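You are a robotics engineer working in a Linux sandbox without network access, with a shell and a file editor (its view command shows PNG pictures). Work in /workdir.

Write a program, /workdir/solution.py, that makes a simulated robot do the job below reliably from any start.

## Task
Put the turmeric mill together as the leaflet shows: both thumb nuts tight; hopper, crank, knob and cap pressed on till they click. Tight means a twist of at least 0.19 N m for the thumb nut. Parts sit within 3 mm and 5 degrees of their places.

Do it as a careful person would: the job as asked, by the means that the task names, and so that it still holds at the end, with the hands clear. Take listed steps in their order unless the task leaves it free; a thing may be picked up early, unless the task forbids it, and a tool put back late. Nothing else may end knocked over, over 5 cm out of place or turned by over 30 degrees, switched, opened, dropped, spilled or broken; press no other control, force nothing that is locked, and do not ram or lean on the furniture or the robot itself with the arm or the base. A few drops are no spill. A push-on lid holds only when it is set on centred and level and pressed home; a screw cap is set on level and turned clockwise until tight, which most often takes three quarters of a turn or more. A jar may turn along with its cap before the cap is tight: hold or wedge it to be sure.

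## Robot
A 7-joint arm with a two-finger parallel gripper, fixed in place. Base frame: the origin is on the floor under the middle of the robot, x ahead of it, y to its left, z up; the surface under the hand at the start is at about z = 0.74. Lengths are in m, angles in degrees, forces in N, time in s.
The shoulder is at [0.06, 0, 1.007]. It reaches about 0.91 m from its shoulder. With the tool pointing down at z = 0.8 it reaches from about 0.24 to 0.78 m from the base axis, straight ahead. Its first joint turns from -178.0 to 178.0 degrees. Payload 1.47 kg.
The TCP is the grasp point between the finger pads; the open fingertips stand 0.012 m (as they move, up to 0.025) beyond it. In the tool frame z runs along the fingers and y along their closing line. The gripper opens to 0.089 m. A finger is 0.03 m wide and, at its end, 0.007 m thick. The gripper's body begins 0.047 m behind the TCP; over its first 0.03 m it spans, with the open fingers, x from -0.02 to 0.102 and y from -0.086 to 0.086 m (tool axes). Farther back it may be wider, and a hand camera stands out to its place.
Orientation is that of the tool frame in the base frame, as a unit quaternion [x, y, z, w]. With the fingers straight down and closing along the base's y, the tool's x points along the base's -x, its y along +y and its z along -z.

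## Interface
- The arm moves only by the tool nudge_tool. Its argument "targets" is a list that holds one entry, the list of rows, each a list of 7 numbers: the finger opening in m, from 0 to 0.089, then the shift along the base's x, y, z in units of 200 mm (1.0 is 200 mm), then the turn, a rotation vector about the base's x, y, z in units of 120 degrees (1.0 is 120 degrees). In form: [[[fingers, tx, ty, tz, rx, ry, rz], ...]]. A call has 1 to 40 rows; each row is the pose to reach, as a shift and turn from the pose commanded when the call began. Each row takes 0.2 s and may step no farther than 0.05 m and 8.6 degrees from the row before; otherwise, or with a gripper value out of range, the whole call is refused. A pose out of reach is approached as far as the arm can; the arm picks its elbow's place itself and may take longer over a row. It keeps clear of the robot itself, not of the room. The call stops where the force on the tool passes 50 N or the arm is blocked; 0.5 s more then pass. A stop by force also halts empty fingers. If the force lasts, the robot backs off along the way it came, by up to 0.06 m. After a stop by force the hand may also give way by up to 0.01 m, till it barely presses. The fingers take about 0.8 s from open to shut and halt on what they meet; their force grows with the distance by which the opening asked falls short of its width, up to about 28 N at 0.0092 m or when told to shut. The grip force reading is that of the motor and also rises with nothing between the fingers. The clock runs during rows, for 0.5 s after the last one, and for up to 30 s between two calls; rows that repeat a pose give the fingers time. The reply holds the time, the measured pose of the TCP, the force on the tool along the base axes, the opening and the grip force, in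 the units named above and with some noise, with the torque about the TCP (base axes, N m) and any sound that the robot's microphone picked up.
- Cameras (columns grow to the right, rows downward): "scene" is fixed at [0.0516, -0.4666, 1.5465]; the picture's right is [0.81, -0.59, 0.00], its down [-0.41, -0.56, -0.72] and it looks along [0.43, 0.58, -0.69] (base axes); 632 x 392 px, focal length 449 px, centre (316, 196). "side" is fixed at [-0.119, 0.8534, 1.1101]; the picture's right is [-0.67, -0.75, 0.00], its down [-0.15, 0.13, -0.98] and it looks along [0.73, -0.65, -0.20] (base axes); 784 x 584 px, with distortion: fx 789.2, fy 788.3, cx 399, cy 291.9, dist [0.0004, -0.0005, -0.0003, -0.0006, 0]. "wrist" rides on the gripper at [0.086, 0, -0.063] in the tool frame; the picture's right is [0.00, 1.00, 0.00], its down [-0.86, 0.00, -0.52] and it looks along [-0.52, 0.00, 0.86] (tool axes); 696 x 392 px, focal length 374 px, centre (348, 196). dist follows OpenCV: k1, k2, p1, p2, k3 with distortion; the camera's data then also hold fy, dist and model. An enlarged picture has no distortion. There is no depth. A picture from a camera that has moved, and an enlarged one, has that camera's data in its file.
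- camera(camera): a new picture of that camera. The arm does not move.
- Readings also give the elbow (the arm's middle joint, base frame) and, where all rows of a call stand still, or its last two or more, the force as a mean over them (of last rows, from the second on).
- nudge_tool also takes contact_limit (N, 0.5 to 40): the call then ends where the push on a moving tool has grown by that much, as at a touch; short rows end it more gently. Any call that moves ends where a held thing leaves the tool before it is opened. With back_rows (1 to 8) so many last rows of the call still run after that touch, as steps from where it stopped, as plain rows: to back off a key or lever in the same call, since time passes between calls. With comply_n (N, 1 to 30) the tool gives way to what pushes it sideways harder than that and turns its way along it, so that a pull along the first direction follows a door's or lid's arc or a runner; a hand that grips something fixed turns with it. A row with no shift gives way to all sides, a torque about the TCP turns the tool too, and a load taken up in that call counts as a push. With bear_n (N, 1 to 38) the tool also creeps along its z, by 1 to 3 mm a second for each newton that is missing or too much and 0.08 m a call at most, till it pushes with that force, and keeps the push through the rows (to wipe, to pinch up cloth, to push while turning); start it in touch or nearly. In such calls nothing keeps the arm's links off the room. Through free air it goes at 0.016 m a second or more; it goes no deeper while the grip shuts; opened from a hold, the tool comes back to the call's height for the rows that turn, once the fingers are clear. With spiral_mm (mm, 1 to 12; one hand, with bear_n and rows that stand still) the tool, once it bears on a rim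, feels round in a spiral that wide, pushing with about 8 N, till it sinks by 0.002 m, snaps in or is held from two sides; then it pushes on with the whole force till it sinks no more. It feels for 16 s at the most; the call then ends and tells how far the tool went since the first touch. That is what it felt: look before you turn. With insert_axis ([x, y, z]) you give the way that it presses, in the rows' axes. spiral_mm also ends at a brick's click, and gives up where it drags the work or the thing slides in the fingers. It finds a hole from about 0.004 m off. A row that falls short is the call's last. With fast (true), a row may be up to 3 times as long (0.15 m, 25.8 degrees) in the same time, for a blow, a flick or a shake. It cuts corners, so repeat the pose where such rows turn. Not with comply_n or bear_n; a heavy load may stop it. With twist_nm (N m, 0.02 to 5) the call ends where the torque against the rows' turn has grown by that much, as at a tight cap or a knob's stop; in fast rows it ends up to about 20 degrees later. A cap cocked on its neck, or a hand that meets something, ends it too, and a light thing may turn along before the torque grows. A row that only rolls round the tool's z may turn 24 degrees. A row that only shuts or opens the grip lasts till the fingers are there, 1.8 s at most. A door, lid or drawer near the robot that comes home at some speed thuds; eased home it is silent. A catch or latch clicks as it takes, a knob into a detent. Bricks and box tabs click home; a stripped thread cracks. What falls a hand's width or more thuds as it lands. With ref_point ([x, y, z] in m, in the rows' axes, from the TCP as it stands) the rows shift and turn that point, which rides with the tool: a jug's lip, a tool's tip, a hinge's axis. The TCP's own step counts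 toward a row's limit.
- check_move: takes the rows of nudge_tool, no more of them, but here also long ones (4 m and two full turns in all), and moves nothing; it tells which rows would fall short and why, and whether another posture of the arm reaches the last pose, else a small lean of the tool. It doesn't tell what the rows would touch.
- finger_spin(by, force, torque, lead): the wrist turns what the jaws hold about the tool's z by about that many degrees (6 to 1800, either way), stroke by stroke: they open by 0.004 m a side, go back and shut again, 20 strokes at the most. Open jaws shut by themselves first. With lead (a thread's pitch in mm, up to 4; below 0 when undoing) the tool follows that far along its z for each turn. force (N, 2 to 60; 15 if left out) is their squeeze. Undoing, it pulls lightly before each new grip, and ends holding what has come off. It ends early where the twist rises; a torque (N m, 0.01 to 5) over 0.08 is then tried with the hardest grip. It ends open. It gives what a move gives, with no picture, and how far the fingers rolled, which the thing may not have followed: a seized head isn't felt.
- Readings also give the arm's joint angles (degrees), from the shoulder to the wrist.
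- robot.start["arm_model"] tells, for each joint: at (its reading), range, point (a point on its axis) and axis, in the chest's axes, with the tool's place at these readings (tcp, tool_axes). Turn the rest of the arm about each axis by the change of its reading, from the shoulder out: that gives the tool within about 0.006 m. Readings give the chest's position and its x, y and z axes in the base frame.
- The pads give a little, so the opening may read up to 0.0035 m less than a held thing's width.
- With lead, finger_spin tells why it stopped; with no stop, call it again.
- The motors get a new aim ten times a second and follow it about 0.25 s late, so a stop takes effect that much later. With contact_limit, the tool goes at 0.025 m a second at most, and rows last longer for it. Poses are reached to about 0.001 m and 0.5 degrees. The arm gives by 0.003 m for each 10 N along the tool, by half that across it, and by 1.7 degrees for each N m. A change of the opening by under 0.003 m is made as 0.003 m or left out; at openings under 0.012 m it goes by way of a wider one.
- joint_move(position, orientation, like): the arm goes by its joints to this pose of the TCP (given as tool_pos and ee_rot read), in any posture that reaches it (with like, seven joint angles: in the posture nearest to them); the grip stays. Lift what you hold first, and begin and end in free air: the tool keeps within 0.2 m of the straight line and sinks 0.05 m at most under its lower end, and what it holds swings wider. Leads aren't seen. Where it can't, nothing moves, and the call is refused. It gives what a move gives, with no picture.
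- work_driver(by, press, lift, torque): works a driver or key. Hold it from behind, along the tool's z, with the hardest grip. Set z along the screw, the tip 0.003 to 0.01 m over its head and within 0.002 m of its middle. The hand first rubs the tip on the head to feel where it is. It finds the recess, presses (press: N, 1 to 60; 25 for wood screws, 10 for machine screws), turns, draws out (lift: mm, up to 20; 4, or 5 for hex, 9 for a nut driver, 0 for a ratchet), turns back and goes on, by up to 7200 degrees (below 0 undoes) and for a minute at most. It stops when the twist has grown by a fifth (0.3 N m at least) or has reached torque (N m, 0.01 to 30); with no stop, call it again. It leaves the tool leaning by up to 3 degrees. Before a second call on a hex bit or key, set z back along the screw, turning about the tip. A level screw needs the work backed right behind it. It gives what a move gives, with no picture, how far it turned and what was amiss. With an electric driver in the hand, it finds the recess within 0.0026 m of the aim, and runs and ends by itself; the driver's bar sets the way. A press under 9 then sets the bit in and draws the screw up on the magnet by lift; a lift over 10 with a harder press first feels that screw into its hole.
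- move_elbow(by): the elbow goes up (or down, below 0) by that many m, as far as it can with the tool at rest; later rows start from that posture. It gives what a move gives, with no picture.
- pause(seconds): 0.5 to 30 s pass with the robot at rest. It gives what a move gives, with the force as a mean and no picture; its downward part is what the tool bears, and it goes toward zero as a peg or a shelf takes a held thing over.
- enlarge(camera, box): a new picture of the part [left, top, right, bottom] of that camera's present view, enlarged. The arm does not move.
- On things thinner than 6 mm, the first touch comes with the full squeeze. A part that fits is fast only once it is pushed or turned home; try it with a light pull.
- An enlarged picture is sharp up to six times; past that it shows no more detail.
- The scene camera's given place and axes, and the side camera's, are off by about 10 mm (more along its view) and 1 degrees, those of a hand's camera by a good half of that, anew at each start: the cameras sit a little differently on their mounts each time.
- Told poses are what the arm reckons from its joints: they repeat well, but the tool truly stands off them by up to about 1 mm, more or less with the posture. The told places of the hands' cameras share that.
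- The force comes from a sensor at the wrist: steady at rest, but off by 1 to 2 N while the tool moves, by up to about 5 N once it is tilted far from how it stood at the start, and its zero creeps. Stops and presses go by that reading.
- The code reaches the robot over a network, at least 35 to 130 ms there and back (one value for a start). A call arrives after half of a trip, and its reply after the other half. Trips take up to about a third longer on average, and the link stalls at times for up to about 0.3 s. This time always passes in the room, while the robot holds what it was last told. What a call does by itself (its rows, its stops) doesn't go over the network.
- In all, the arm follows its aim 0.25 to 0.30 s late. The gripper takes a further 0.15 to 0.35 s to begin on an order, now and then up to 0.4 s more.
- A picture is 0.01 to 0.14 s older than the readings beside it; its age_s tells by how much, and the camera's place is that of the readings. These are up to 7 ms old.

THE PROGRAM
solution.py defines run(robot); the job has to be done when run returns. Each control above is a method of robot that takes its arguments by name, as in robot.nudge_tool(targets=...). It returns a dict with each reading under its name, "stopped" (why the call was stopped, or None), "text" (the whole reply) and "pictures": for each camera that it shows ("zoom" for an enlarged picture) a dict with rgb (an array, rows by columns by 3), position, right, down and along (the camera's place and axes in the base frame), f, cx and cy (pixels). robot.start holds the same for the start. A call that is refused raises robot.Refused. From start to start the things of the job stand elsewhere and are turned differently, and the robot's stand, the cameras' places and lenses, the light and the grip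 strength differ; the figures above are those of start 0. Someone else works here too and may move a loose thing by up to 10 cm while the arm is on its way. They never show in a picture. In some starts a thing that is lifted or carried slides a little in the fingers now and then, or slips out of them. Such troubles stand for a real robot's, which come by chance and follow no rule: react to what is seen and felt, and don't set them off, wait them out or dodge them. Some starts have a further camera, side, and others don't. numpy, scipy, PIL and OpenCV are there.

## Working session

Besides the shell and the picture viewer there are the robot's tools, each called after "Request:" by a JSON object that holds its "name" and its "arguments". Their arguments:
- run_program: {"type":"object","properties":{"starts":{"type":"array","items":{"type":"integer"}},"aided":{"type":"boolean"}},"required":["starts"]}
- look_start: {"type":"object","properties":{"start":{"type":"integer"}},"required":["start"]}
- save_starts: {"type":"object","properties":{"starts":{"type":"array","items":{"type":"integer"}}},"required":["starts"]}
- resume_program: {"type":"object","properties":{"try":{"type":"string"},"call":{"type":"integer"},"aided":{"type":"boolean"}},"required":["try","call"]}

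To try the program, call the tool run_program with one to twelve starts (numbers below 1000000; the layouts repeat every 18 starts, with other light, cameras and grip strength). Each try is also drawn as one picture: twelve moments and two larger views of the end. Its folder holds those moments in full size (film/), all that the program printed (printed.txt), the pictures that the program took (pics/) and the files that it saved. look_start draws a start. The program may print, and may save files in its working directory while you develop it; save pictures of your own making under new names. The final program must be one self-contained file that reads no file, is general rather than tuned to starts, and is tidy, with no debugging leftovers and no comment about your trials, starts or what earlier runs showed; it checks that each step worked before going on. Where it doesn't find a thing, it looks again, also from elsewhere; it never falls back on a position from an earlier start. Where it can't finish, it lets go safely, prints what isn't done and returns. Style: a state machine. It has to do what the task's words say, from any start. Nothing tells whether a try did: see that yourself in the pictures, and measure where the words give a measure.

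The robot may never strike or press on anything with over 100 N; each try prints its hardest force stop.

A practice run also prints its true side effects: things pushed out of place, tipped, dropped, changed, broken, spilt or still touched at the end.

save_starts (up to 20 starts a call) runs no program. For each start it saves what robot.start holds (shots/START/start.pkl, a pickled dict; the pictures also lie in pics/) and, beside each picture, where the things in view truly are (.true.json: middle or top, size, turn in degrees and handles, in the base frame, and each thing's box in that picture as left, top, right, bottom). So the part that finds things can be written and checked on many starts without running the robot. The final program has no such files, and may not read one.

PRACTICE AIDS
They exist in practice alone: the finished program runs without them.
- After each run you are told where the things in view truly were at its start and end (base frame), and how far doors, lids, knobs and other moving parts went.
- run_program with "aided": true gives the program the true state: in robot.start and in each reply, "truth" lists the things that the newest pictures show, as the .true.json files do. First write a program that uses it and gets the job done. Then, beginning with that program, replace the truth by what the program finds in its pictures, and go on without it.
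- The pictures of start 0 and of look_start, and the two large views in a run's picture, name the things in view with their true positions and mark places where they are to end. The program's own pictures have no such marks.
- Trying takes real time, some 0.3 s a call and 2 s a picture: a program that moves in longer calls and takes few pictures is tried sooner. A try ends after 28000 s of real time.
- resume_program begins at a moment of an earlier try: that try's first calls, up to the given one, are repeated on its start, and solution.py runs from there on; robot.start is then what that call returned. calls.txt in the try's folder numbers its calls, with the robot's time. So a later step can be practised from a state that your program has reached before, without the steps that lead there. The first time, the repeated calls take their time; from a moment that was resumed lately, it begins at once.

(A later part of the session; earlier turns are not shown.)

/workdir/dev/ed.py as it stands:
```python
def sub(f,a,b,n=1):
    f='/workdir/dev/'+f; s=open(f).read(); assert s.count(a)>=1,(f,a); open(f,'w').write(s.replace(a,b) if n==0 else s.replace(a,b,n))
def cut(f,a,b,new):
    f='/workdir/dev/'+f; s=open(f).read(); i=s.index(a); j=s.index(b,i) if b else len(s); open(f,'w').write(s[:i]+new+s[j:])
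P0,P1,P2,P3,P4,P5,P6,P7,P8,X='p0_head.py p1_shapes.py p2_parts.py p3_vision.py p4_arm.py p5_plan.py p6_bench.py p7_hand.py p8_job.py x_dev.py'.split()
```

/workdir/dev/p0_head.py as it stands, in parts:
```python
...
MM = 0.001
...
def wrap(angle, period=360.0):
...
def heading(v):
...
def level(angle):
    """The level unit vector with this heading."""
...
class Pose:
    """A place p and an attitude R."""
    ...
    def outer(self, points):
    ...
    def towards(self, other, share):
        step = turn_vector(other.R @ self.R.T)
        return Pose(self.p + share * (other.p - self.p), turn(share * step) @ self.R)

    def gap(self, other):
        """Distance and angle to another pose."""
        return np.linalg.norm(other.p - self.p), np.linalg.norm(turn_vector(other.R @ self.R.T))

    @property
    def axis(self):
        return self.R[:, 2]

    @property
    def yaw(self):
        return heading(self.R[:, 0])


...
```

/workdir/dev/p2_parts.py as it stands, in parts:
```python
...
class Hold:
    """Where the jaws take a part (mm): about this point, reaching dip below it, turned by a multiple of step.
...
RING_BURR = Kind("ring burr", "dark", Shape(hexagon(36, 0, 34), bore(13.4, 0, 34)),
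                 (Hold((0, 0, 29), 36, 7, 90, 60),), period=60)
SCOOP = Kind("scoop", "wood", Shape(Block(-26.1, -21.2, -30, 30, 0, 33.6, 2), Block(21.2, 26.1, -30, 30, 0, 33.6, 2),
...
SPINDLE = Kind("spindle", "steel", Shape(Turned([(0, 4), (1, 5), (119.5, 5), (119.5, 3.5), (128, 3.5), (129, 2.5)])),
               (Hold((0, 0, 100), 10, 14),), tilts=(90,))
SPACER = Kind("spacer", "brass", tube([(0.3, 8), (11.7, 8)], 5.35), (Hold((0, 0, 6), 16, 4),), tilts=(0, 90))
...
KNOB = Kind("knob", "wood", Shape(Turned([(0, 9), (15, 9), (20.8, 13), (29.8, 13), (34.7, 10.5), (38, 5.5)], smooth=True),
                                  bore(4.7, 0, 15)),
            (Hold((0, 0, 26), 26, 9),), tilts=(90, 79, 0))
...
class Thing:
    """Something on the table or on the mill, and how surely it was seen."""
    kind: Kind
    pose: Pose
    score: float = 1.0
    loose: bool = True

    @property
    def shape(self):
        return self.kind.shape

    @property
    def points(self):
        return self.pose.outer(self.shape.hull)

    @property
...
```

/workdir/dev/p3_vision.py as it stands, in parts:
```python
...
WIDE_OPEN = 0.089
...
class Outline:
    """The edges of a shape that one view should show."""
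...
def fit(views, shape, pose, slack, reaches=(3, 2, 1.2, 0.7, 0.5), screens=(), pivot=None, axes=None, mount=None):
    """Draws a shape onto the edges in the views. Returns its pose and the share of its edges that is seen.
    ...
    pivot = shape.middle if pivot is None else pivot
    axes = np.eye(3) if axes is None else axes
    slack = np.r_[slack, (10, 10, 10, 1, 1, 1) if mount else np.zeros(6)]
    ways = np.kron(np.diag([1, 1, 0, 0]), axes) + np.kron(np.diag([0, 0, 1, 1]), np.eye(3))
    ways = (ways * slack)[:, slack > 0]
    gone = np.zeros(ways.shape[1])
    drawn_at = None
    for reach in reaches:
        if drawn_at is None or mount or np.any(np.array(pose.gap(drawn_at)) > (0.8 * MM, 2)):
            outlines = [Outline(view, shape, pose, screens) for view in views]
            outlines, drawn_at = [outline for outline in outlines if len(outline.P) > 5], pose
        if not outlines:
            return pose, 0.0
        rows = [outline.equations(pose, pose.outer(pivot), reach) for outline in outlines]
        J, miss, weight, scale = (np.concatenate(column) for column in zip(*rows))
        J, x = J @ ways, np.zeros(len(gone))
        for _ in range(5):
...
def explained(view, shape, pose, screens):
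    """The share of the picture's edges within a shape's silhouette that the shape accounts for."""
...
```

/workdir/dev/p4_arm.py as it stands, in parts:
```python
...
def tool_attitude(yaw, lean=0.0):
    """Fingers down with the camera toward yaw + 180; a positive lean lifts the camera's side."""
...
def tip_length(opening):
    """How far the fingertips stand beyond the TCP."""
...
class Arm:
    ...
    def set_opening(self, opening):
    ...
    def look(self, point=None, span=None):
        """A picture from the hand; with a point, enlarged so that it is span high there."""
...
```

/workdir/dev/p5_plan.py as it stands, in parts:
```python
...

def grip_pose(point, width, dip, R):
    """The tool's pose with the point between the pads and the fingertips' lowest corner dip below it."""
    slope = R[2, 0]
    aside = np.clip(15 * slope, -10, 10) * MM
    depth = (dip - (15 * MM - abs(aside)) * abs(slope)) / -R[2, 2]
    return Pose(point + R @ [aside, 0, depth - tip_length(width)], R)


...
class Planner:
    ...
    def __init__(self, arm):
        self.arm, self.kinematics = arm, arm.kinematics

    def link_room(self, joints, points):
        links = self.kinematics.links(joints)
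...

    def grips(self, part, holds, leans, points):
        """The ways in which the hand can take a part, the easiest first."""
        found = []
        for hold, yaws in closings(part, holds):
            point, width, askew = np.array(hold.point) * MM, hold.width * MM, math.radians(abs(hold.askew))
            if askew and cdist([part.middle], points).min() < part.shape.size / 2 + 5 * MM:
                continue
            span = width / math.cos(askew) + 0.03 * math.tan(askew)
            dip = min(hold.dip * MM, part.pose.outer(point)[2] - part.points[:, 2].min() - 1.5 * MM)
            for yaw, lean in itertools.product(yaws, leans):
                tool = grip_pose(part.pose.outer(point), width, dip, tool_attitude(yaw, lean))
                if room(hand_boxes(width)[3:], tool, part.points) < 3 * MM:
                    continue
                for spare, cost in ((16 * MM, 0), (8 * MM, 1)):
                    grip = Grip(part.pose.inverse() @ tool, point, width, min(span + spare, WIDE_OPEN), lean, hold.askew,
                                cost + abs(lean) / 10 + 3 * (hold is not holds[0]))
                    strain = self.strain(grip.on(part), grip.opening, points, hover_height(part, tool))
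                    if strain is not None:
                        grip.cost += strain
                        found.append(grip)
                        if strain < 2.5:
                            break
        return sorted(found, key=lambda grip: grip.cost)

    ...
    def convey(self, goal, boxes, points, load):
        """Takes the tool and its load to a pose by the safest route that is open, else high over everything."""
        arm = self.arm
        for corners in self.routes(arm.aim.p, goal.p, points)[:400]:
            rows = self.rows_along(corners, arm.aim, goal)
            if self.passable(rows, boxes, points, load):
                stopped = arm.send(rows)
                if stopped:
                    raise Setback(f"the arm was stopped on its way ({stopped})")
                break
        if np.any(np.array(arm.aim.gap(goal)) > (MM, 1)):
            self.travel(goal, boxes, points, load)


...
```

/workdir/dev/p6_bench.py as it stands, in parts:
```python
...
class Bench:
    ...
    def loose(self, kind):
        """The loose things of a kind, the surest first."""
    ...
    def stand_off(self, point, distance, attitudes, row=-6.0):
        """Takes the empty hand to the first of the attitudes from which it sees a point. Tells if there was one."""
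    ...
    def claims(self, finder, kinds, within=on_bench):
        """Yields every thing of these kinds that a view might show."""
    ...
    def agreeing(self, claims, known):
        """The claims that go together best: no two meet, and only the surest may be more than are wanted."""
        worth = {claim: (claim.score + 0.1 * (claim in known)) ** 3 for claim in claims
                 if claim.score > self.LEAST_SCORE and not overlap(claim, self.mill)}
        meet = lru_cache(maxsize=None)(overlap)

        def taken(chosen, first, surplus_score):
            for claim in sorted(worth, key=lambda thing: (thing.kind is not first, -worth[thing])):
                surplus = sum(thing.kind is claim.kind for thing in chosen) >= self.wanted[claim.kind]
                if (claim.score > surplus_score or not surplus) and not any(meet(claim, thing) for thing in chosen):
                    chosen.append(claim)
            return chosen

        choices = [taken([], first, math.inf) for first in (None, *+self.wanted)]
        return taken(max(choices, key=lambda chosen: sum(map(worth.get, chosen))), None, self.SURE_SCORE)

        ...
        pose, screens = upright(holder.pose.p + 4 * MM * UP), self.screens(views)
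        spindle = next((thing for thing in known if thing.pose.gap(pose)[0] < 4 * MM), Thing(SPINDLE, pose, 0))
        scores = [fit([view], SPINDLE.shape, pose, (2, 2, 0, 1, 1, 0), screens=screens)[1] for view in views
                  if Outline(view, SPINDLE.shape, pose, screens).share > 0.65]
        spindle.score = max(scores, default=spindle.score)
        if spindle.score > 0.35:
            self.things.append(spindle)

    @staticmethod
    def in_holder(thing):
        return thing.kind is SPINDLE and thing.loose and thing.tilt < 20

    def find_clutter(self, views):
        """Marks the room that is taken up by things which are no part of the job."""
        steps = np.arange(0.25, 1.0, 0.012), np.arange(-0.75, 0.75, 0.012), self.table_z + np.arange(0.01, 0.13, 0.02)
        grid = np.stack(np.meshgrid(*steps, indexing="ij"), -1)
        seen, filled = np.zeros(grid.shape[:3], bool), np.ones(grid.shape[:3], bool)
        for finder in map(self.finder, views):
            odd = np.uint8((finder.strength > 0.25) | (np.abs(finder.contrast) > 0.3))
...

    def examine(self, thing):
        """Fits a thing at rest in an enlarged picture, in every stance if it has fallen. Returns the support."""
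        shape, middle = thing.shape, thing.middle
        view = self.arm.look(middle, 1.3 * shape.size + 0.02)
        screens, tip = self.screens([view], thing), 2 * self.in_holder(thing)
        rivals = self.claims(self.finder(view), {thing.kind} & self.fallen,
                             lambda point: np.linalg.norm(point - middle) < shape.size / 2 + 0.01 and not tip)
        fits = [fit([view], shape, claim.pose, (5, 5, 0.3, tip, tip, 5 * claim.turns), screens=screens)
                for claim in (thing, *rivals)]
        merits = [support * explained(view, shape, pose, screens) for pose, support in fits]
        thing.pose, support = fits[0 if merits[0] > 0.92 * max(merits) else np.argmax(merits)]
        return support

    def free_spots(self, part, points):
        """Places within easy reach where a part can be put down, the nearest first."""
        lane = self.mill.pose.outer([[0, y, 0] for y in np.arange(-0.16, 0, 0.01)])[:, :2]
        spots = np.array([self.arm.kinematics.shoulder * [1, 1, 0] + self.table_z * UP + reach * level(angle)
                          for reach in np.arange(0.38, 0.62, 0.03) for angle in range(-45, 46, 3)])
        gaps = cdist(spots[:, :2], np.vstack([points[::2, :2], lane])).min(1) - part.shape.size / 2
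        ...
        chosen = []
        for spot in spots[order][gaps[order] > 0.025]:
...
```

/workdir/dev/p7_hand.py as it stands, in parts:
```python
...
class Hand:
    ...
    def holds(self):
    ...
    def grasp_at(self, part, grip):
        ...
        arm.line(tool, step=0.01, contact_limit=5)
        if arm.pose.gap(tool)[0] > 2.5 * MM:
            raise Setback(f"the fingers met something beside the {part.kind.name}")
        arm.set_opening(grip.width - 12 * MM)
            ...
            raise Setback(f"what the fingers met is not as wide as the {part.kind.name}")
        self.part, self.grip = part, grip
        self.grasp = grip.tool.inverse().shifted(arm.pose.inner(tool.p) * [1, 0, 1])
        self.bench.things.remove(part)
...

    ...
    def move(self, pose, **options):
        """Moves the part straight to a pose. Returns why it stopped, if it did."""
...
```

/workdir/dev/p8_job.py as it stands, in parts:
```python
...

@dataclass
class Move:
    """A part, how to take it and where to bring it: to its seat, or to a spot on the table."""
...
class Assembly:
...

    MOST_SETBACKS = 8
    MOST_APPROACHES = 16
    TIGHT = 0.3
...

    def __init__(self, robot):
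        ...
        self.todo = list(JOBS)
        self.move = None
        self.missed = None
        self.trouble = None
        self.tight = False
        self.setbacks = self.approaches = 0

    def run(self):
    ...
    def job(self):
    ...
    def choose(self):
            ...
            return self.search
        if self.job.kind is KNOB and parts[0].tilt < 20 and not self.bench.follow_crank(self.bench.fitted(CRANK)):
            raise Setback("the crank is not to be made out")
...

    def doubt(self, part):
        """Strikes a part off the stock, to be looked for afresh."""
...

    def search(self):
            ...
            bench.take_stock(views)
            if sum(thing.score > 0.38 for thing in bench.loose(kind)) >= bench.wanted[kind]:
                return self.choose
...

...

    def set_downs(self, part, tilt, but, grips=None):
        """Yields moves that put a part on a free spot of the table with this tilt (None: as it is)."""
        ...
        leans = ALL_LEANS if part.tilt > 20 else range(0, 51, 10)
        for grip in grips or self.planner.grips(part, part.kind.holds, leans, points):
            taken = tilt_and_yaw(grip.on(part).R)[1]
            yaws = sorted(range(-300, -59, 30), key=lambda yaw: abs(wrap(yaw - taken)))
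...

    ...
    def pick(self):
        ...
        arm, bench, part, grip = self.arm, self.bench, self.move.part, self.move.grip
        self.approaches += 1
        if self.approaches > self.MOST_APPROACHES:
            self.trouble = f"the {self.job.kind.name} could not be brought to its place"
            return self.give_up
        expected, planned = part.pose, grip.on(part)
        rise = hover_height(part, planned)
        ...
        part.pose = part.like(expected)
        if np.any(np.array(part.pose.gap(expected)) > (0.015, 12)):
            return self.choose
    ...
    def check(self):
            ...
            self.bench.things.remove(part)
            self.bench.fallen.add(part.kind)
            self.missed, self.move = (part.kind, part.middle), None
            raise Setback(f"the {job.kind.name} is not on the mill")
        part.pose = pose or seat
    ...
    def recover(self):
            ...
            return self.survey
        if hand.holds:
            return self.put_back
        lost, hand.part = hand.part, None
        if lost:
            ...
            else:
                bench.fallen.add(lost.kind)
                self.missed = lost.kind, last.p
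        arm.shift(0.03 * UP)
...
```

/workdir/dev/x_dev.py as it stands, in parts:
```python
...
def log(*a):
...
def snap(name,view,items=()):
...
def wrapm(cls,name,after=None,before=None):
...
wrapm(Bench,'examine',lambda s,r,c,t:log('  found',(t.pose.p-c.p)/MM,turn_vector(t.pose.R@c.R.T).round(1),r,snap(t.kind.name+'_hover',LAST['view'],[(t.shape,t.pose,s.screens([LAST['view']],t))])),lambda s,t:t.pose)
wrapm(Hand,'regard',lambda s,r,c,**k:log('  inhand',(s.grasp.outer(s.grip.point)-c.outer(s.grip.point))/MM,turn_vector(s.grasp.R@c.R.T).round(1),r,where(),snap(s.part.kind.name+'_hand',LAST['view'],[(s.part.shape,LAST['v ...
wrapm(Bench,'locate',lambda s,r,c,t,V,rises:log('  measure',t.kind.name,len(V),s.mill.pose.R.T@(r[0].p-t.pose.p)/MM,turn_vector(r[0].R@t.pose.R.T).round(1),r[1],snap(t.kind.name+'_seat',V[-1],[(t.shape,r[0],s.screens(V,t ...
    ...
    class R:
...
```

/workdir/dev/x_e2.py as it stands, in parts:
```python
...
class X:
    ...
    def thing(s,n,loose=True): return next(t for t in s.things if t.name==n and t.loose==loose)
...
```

View /tmp/m.jpg

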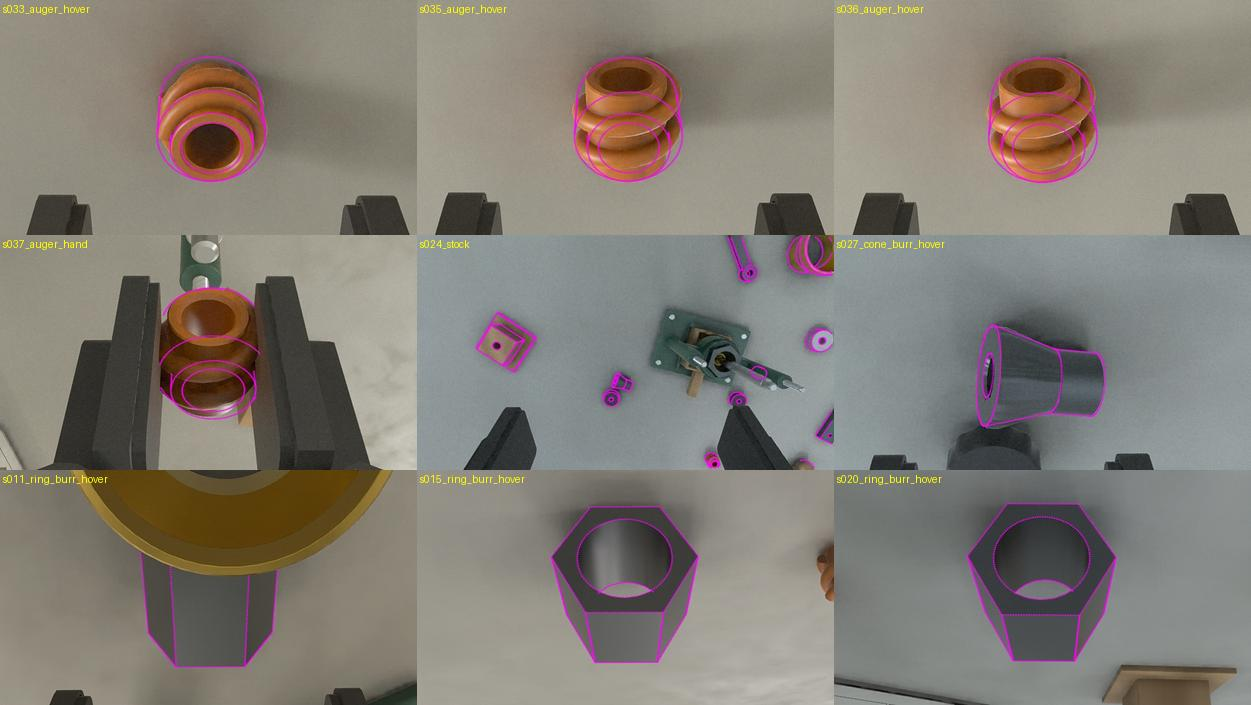

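```bash
cd /workdir; python3 - <<'E'
exec(open('/workdir/dev/ed.py').read())
sub(P2,"(Hold((0, 0, 29), 36, 7, 90, 60),), period=60)","(Hold((0, 0, 29), 36, 7, 90, 60), Hold((0, 0, 24), 41, 7, 0, 60)), period=60, tilts=(0, 90))")
sub(P2,"(Hold((0, 0, 100), 10, 14),), tilts=(90,))","(Hold((0, 0, 100), 10, 14),), tilts=(0, 90))")
sub(P2,'''    """Something on the table or on the mill, and how surely it was seen."""''','''    """Something on the table or on the mill, how surely it was seen, and whether from near by and two sides."""''')
sub(P2,'''    loose: bool = True
''','''    loose: bool = True
    studied: bool = False
''')
# planner
cut(P5,'def grip_pose(','@dataclass\nclass Grip','''def grip_pose(point, width, dip, R, offset):
    """The tool's pose with the point between the pads and the fingertips' lowest corner dip below it."""
    slope = R[2, 0]
    aside = np.clip(15 * slope + offset, -10, 10) * MM
    depth = (dip + aside * slope - 15 * MM * abs(slope)) / -R[2, 2]
    return Pose(point + R @ [aside, 0, depth - tip_length(width)], R)


def closings(part, holds):
    """The holds on a part as it rests, each with the hand's yaws at which the jaws close level on it."""
    if abs(part.pose.axis[2]) > 0.9:
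        return [(hold, part.pose.yaw + np.arange(hold.spin, hold.spin + 360, hold.step)) for hold in holds]
    along = heading(part.pose.axis)
    spin = heading(part.pose.R.T @ level(along + 90)) - 90
    across = [(hold, (along, along + 180)) for hold in holds if abs(wrap(spin - hold.spin, hold.step)) < 10]
    ends = Hold(tuple(part.shape.middle / MM), np.ptp(part.points @ level(along)) / MM, 6)
    return across + [(ends, (along - 90, along + 90))] * int(ends.width < 70)


''')
sub(P5,'''    def grips(self, part, holds, leans, points):
        """The ways in which the hand can take a part, the easiest first."""''','''    def grips(self, part, holds, leans, points, offsets=(0,)):
        """The ways in which the hand can take a part, the easiest first. An offset (mm) takes it by the pads' edge."""''')
sub(P5,'''            for yaw, lean in itertools.product(yaws, leans):
                tool = grip_pose(part.pose.outer(point), width, dip, tool_attitude(yaw, lean))
''','''            for yaw, lean, offset in itertools.product(yaws, leans, offsets):
                tool = grip_pose(part.pose.outer(point), width, dip, tool_attitude(yaw, lean), offset)
                cost = abs(lean) / 10 + 3 * (hold is not holds[0]) + 5 * sum(tool.near(bad, 0.008, 25) for bad in self.failed)
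''')
sub(P5,'''                for spare, cost in ((16 * MM, 0), (8 * MM, 1)):''','''                for spare, narrow in ((16 * MM, 0), (8 * MM, 1)):''')
sub(P5,"cost + abs(lean) / 10 + 3 * (hold is not holds[0]))\n                    strain","cost + narrow)\n                    strain")
sub(P5,"        self.arm, self.kinematics = arm, arm.kinematics\n","        self.arm, self.kinematics = arm, arm.kinematics\n        self.failed = []\n")
sub(P0,'''    @property
    def axis(self):''','''    def near(self, other, distance, angle):
        return np.all(np.array(self.gap(other)) < (distance, angle))

    @property
    def axis(self):''')
sub(P3,"np.any(np.array(pose.gap(drawn_at)) > (0.8 * MM, 2))","not pose.near(drawn_at, 0.8 * MM, 2)")
sub(P5,"if np.any(np.array(arm.aim.gap(goal)) > (MM, 1)):","if not arm.aim.near(goal, MM, 1):")
sub(P8,"if np.any(np.array(part.pose.gap(expected)) > (0.015, 12)):","if not part.pose.near(expected, 0.015, 12):")
sub(P8,'''    def set_downs(self, part, tilt, but, grips=None):''','''    def set_downs(self, part, tilt, but):''')
sub(P8,'''        for grip in grips or self.planner.grips(part, part.kind.holds, leans, points):
''','''        for grip in (self.planner.grips(part, part.kind.holds, leans, points)
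                     or self.planner.grips(part, part.kind.holds, (0, 15, 30), points, (-9, 9))):
''')
# bench
cut(P6,'    def examine(','    def free_spots','''    def study(self, thing):
        """Looks at a fallen part closely from two sides, and settles in which stance it rests. Returns the support."""
        shape, middle, views = thing.shape, thing.middle, []
        outward = heading(middle - self.arm.kinematics.shoulder) - 180
        self.arm.set_opening(WIDE_OPEN)
        for side in (45, -45, 135, -135, 0):
            attitudes = [(outward + side, lean) for lean in (0, 15, 30, 45)]
            if len(views) < 2 and self.stand_off(middle, 0.17 + 1.2 * shape.size, attitudes):
                view = self.arm.look(middle, 1.5 * shape.size + 0.03)
                if Outline(view, shape, thing.pose, self.screens([view], thing)).share > 0.5:
                    views.append(view)
        screens, verdicts = self.screens(views, thing), [(0, 0, thing.pose)]
        for finder in map(self.finder, views):
            for claim in (thing, *self.claims(finder, [thing.kind], lambda p: math.dist(p, middle) < 0.7 * shape.size + 0.01)):
                pose, support = fit(views, shape, claim.pose, (5, 5, 0.3, 0, 0, 8 * claim.turns), (4, 3, 2, 1.2, 0.7, 0.5), screens)
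                verdicts.append((support * np.mean([explained(view, shape, pose, screens) for view in views]), support, pose))
        _, thing.score, thing.pose = max(verdicts, key=lambda verdict: verdict[0])
        thing.studied = True
        return thing.score

    def examine(self, thing):
        """Fits a thing at rest in an enlarged picture. Returns the share of its edges that is seen."""
        view = self.arm.look(thing.middle, 1.3 * thing.shape.size + 0.02)
        tip = 2 * self.in_holder(thing)
        thing.pose, support = fit([view], thing.shape, thing.pose, (5, 5, 0.3, tip, tip, 5 * thing.turns),
                                  screens=self.screens([view], thing))
        return support

''')
sub(P6,'''    @staticmethod
    def in_holder(thing):
        return thing.kind is SPINDLE and thing.loose and thing.tilt < 20''','''    def in_holder(self, thing):
        return thing.kind is SPINDLE and thing.loose and thing.tilt < 20 and thing.pose.p[2] > self.table_z + 2 * MM''')
sub(P6,"(claim.score + 0.1 * (claim in known)) ** 3","(claim.score + 0.1 * (claim in known) + 0.25 * claim.studied) ** 3")
sub(P8,'''        if self.job.kind is KNOB and parts[0]''','''        if parts[0].kind in self.bench.fallen and not parts[0].studied and not self.bench.in_holder(parts[0]):
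            return self.study
        if self.job.kind is KNOB and parts[0]''')
sub(P8,'''    def doubt(self, part):''','''    def study(self):
        """Makes sure of a part that may have fallen, before the hand comes near it."""
        part = self.bench.loose(self.job.kind)[0]
        self.approaches += 1
        if self.bench.study(part) > 0.42:
            return self.choose
        self.doubt(part)
        return self.search

    def doubt(self, part):''')
sub(P8,'''        self.approaches += 1
        if self.approaches > self.MOST_APPROACHES:
            self.trouble = f"the {self.job.kind.name} could not be brought to its place"
            return self.give_up
        expected''','''        self.approaches += 1
        expected''')
sub(P8,'''        self.move = None
        parts = self.bench.loose''','''        self.move = None
        if self.approaches > self.MOST_APPROACHES:
            self.trouble = f"the {self.job.kind.name} could not be brought to its place"
            return self.give_up
        parts = self.bench.loose''')
sub(P8,"MOST_APPROACHES = 16","MOST_APPROACHES = 24")
sub(P8,"thing.score > 0.38 for","thing.score > 0.32 for")
sub(P8,'''        self.tight = False
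        return self.choose
''','''        self.tight, self.planner.failed = False, []
        return self.choose
''')
sub(P8,'''        if hand.holds:
            return self.put_back
''','''        if move:
            bench.fallen.add(move.part.kind)
            move.part.studied = False
        if hand.holds:
            return self.put_back
''')
sub(P8,'''                bench.fallen.add(lost.kind)
''','')
sub(P8,'''            self.bench.fallen.add(part.kind)
            self.missed, self.move = (part.kind, part.middle), None
''','''            part.loose, self.missed = True, (part.kind, part.middle)
''')
sub(P7,'''        if arm.pose.gap(tool)[0] > 2.5 * MM:
            raise''','''        self.planner.failed.append(tool)
        if arm.pose.gap(tool)[0] > 2.5 * MM:
            raise''')
sub(P7,'''        self.part, self.grip = part, grip
''','''        self.planner.failed.pop()
        self.part, self.grip = part, grip
''')
sub(X,"wrapm(Hand,'regard'","wrapm(Bench,'study',lambda s,r,c,t:log('  study',t.kind.name,'#%d'%NCALL[0],t.middle.round(3).tolist(),'tilt',round(c),'->',round(t.tilt),r,snap(t.kind.name+'_study',LAST['view'],[(t.shape,t.pose,s.screens([LAST['view']],t))])),lambda s,t:t.tilt)\nwrapm(Hand,'regard'")
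E
cat dev/build.py; cat dev/t_plan.py
```

```text
import glob,sys,re,pickle,base64,zlib
def source(extra=()):
    return ''.join(open(f).read() for f in sorted(glob.glob('/workdir/dev/p[0-9]*_*.py'))+list(extra))
if __name__=='__main__':
    a=sys.argv[1:]; tail=''
    if '--resume' in a:   # --resume runs/NNN_startS CALL : state saved at or before that call
        i=a.index('--resume'); d,n=a[i+1],int(a[i+2]); a=a[:i]
        S=pickle.load(open(d+'/state.pkl','rb'))['states']; k=max(k for k in S if k<=n); st=S[k]; print('state of call',k,'todo',st['todo'])
        if 'start' not in st:
            s=pickle.load(open('/workdir/shots/0/start.pkl','rb')); st['start']={n:s[n] for n in('arm_model','chest position')}
        st['call']=n; st['exact']=k==n
        tail='\nRESUME=%r\n'%base64.b64encode(zlib.compress(pickle.dumps(st))).decode()
    open('/workdir/solution.py','w').write(source(a)+tail)
# offline: plan every move of a layout with true places, on a kinematic stand-in
exec(open('/workdir/dev/meas.py').read())
import time,json,glob
class Fk:
    class Refused(Exception): pass
    def __init__(s,n): s.start=pickle.load(open(f'/workdir/shots/{n}/start.pkl','rb'))
def setup(n):
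    s=Assembly(Fk(n)); b=s.bench; arm=s.arm
    M=pickle.load(open('/workdir/dev/mills.pkl','rb'))
    if n not in M: return None
    b.mill=Thing(MILL,upright(M[n][0],-90),loose=False); b.things=[b.mill,Thing(LEAFLET,Pose(*M[n][1]),loose=False)]+[Thing(KINDS[k],p) for k,p in true_things(n)]
    b.things+=[Thing(HOLDER,t.pose.shifted(-.004*UP)) for t in b.things if t.kind is SPINDLE]
    def goto(p):
        q=arm.kinematics.solve(p); assert q is not None
        arm.aim=p; arm.reading=dict(arm.reading,stopped=None); arm.reading['joint angles']=q
    ra=s.planner.rows_along
    def rows_along(c,*a): s.cz=c[1][2]; s.z0=c[0][2]; return ra(c,*a)
    s.planner.rows_along=rows_along
    def send(rows,**k): goto(rows[-1]); s.rows=rows
    arm.send=send; arm.swing=lambda g,j:(goto(g),s.notes.append('SWING'))[0]; s.goto=goto
    return s
def play(s,out):
    b=s.bench; k=0
    while s.todo and k<30:
        k+=1; t=time.time(); s.notes=[]
        try: s.choose()
        except Setback as e: out.append('FAIL '+str(e)); return
        m=s.move; t1=time.time(); part=m.part; b.things.remove(part)
        tops=[th.points[:,2].max() for th in b.things if th.loose and th.kind is not SPINDLE]
        try: s.goto(m.grip.on(part).shifted(UP*max(.03,max([.765,*tops])+.012-part.points[:,2].min())))
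        except AssertionError: s.notes.append('NOLIFT'); s.goto(part.pose@m.grip.tool)
        g=m.goal.shifted(.015*UP) if not m.to_seat else m.goal.shifted(-.076*b.mill.pose.R[:,1]+.012*UP) if part.kind is SCOOP else s.at_height(m.goal,s.job.entry+14)
        try: s.planner.convey(g@m.grip.tool,hand_boxes(m.grip.width),b.points(),(part.shape,m.grip.tool.inverse()))
        except Setback as e: s.notes.append(str(e))
        z=round((s.cz-s.z0)*1000)
        if not m.to_seat or z or s.notes or time.time()-t>5 or m.grip.cost>3.2: out.append(f"{part.kind.name[:5]}{'' if m.to_seat else '>T%d'%round(part.at(m.goal).tilt)}(L{m.grip.lean} c{m.grip.cost:.1f} z{z}{' %.0fs'%(t1-t) if t1-t>3 else ''}{' r%.0fs'%(time.time()-t1) if time.time()-t1>3 else ''}){' '.join(s.notes)}")
        part.pose=m.goal; b.things.append(part)
        if m.to_seat: part.loose=False; s.tick_off()
if __name__=='__main__':
    for n in map(int,sys.argv[1:]):
        s=setup(n); out=[]
        if s: play(s,out); print(n,' '.join(out),flush=True)
```

```bash
cd /workdir && python3 dev/build.py && wc -l solution.py dev/p*.py && python3 -c "import solution" && ls runs | tail -20
```

```text
  2220 solution.py
   107 dev/p0_head.py
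   176 dev/p1_shapes.py
   213 dev/p2_parts.py
   305 dev/p3_vision.py
   187 dev/p4_arm.py
   272 dev/p5_plan.py
   355 dev/p6_bench.py
   101 dev/p7_hand.py
   504 dev/p8_job.py
  4440 total
025_start6
025_start7
025_start8
025_start9
026_start1
026_start11
026_start12
026_start13
026_start14
026_start2
026_start6
026_start7
027_start0
027_start15
027_start16
027_start17
027_start3
027_start5
027_start8
027_start9
```

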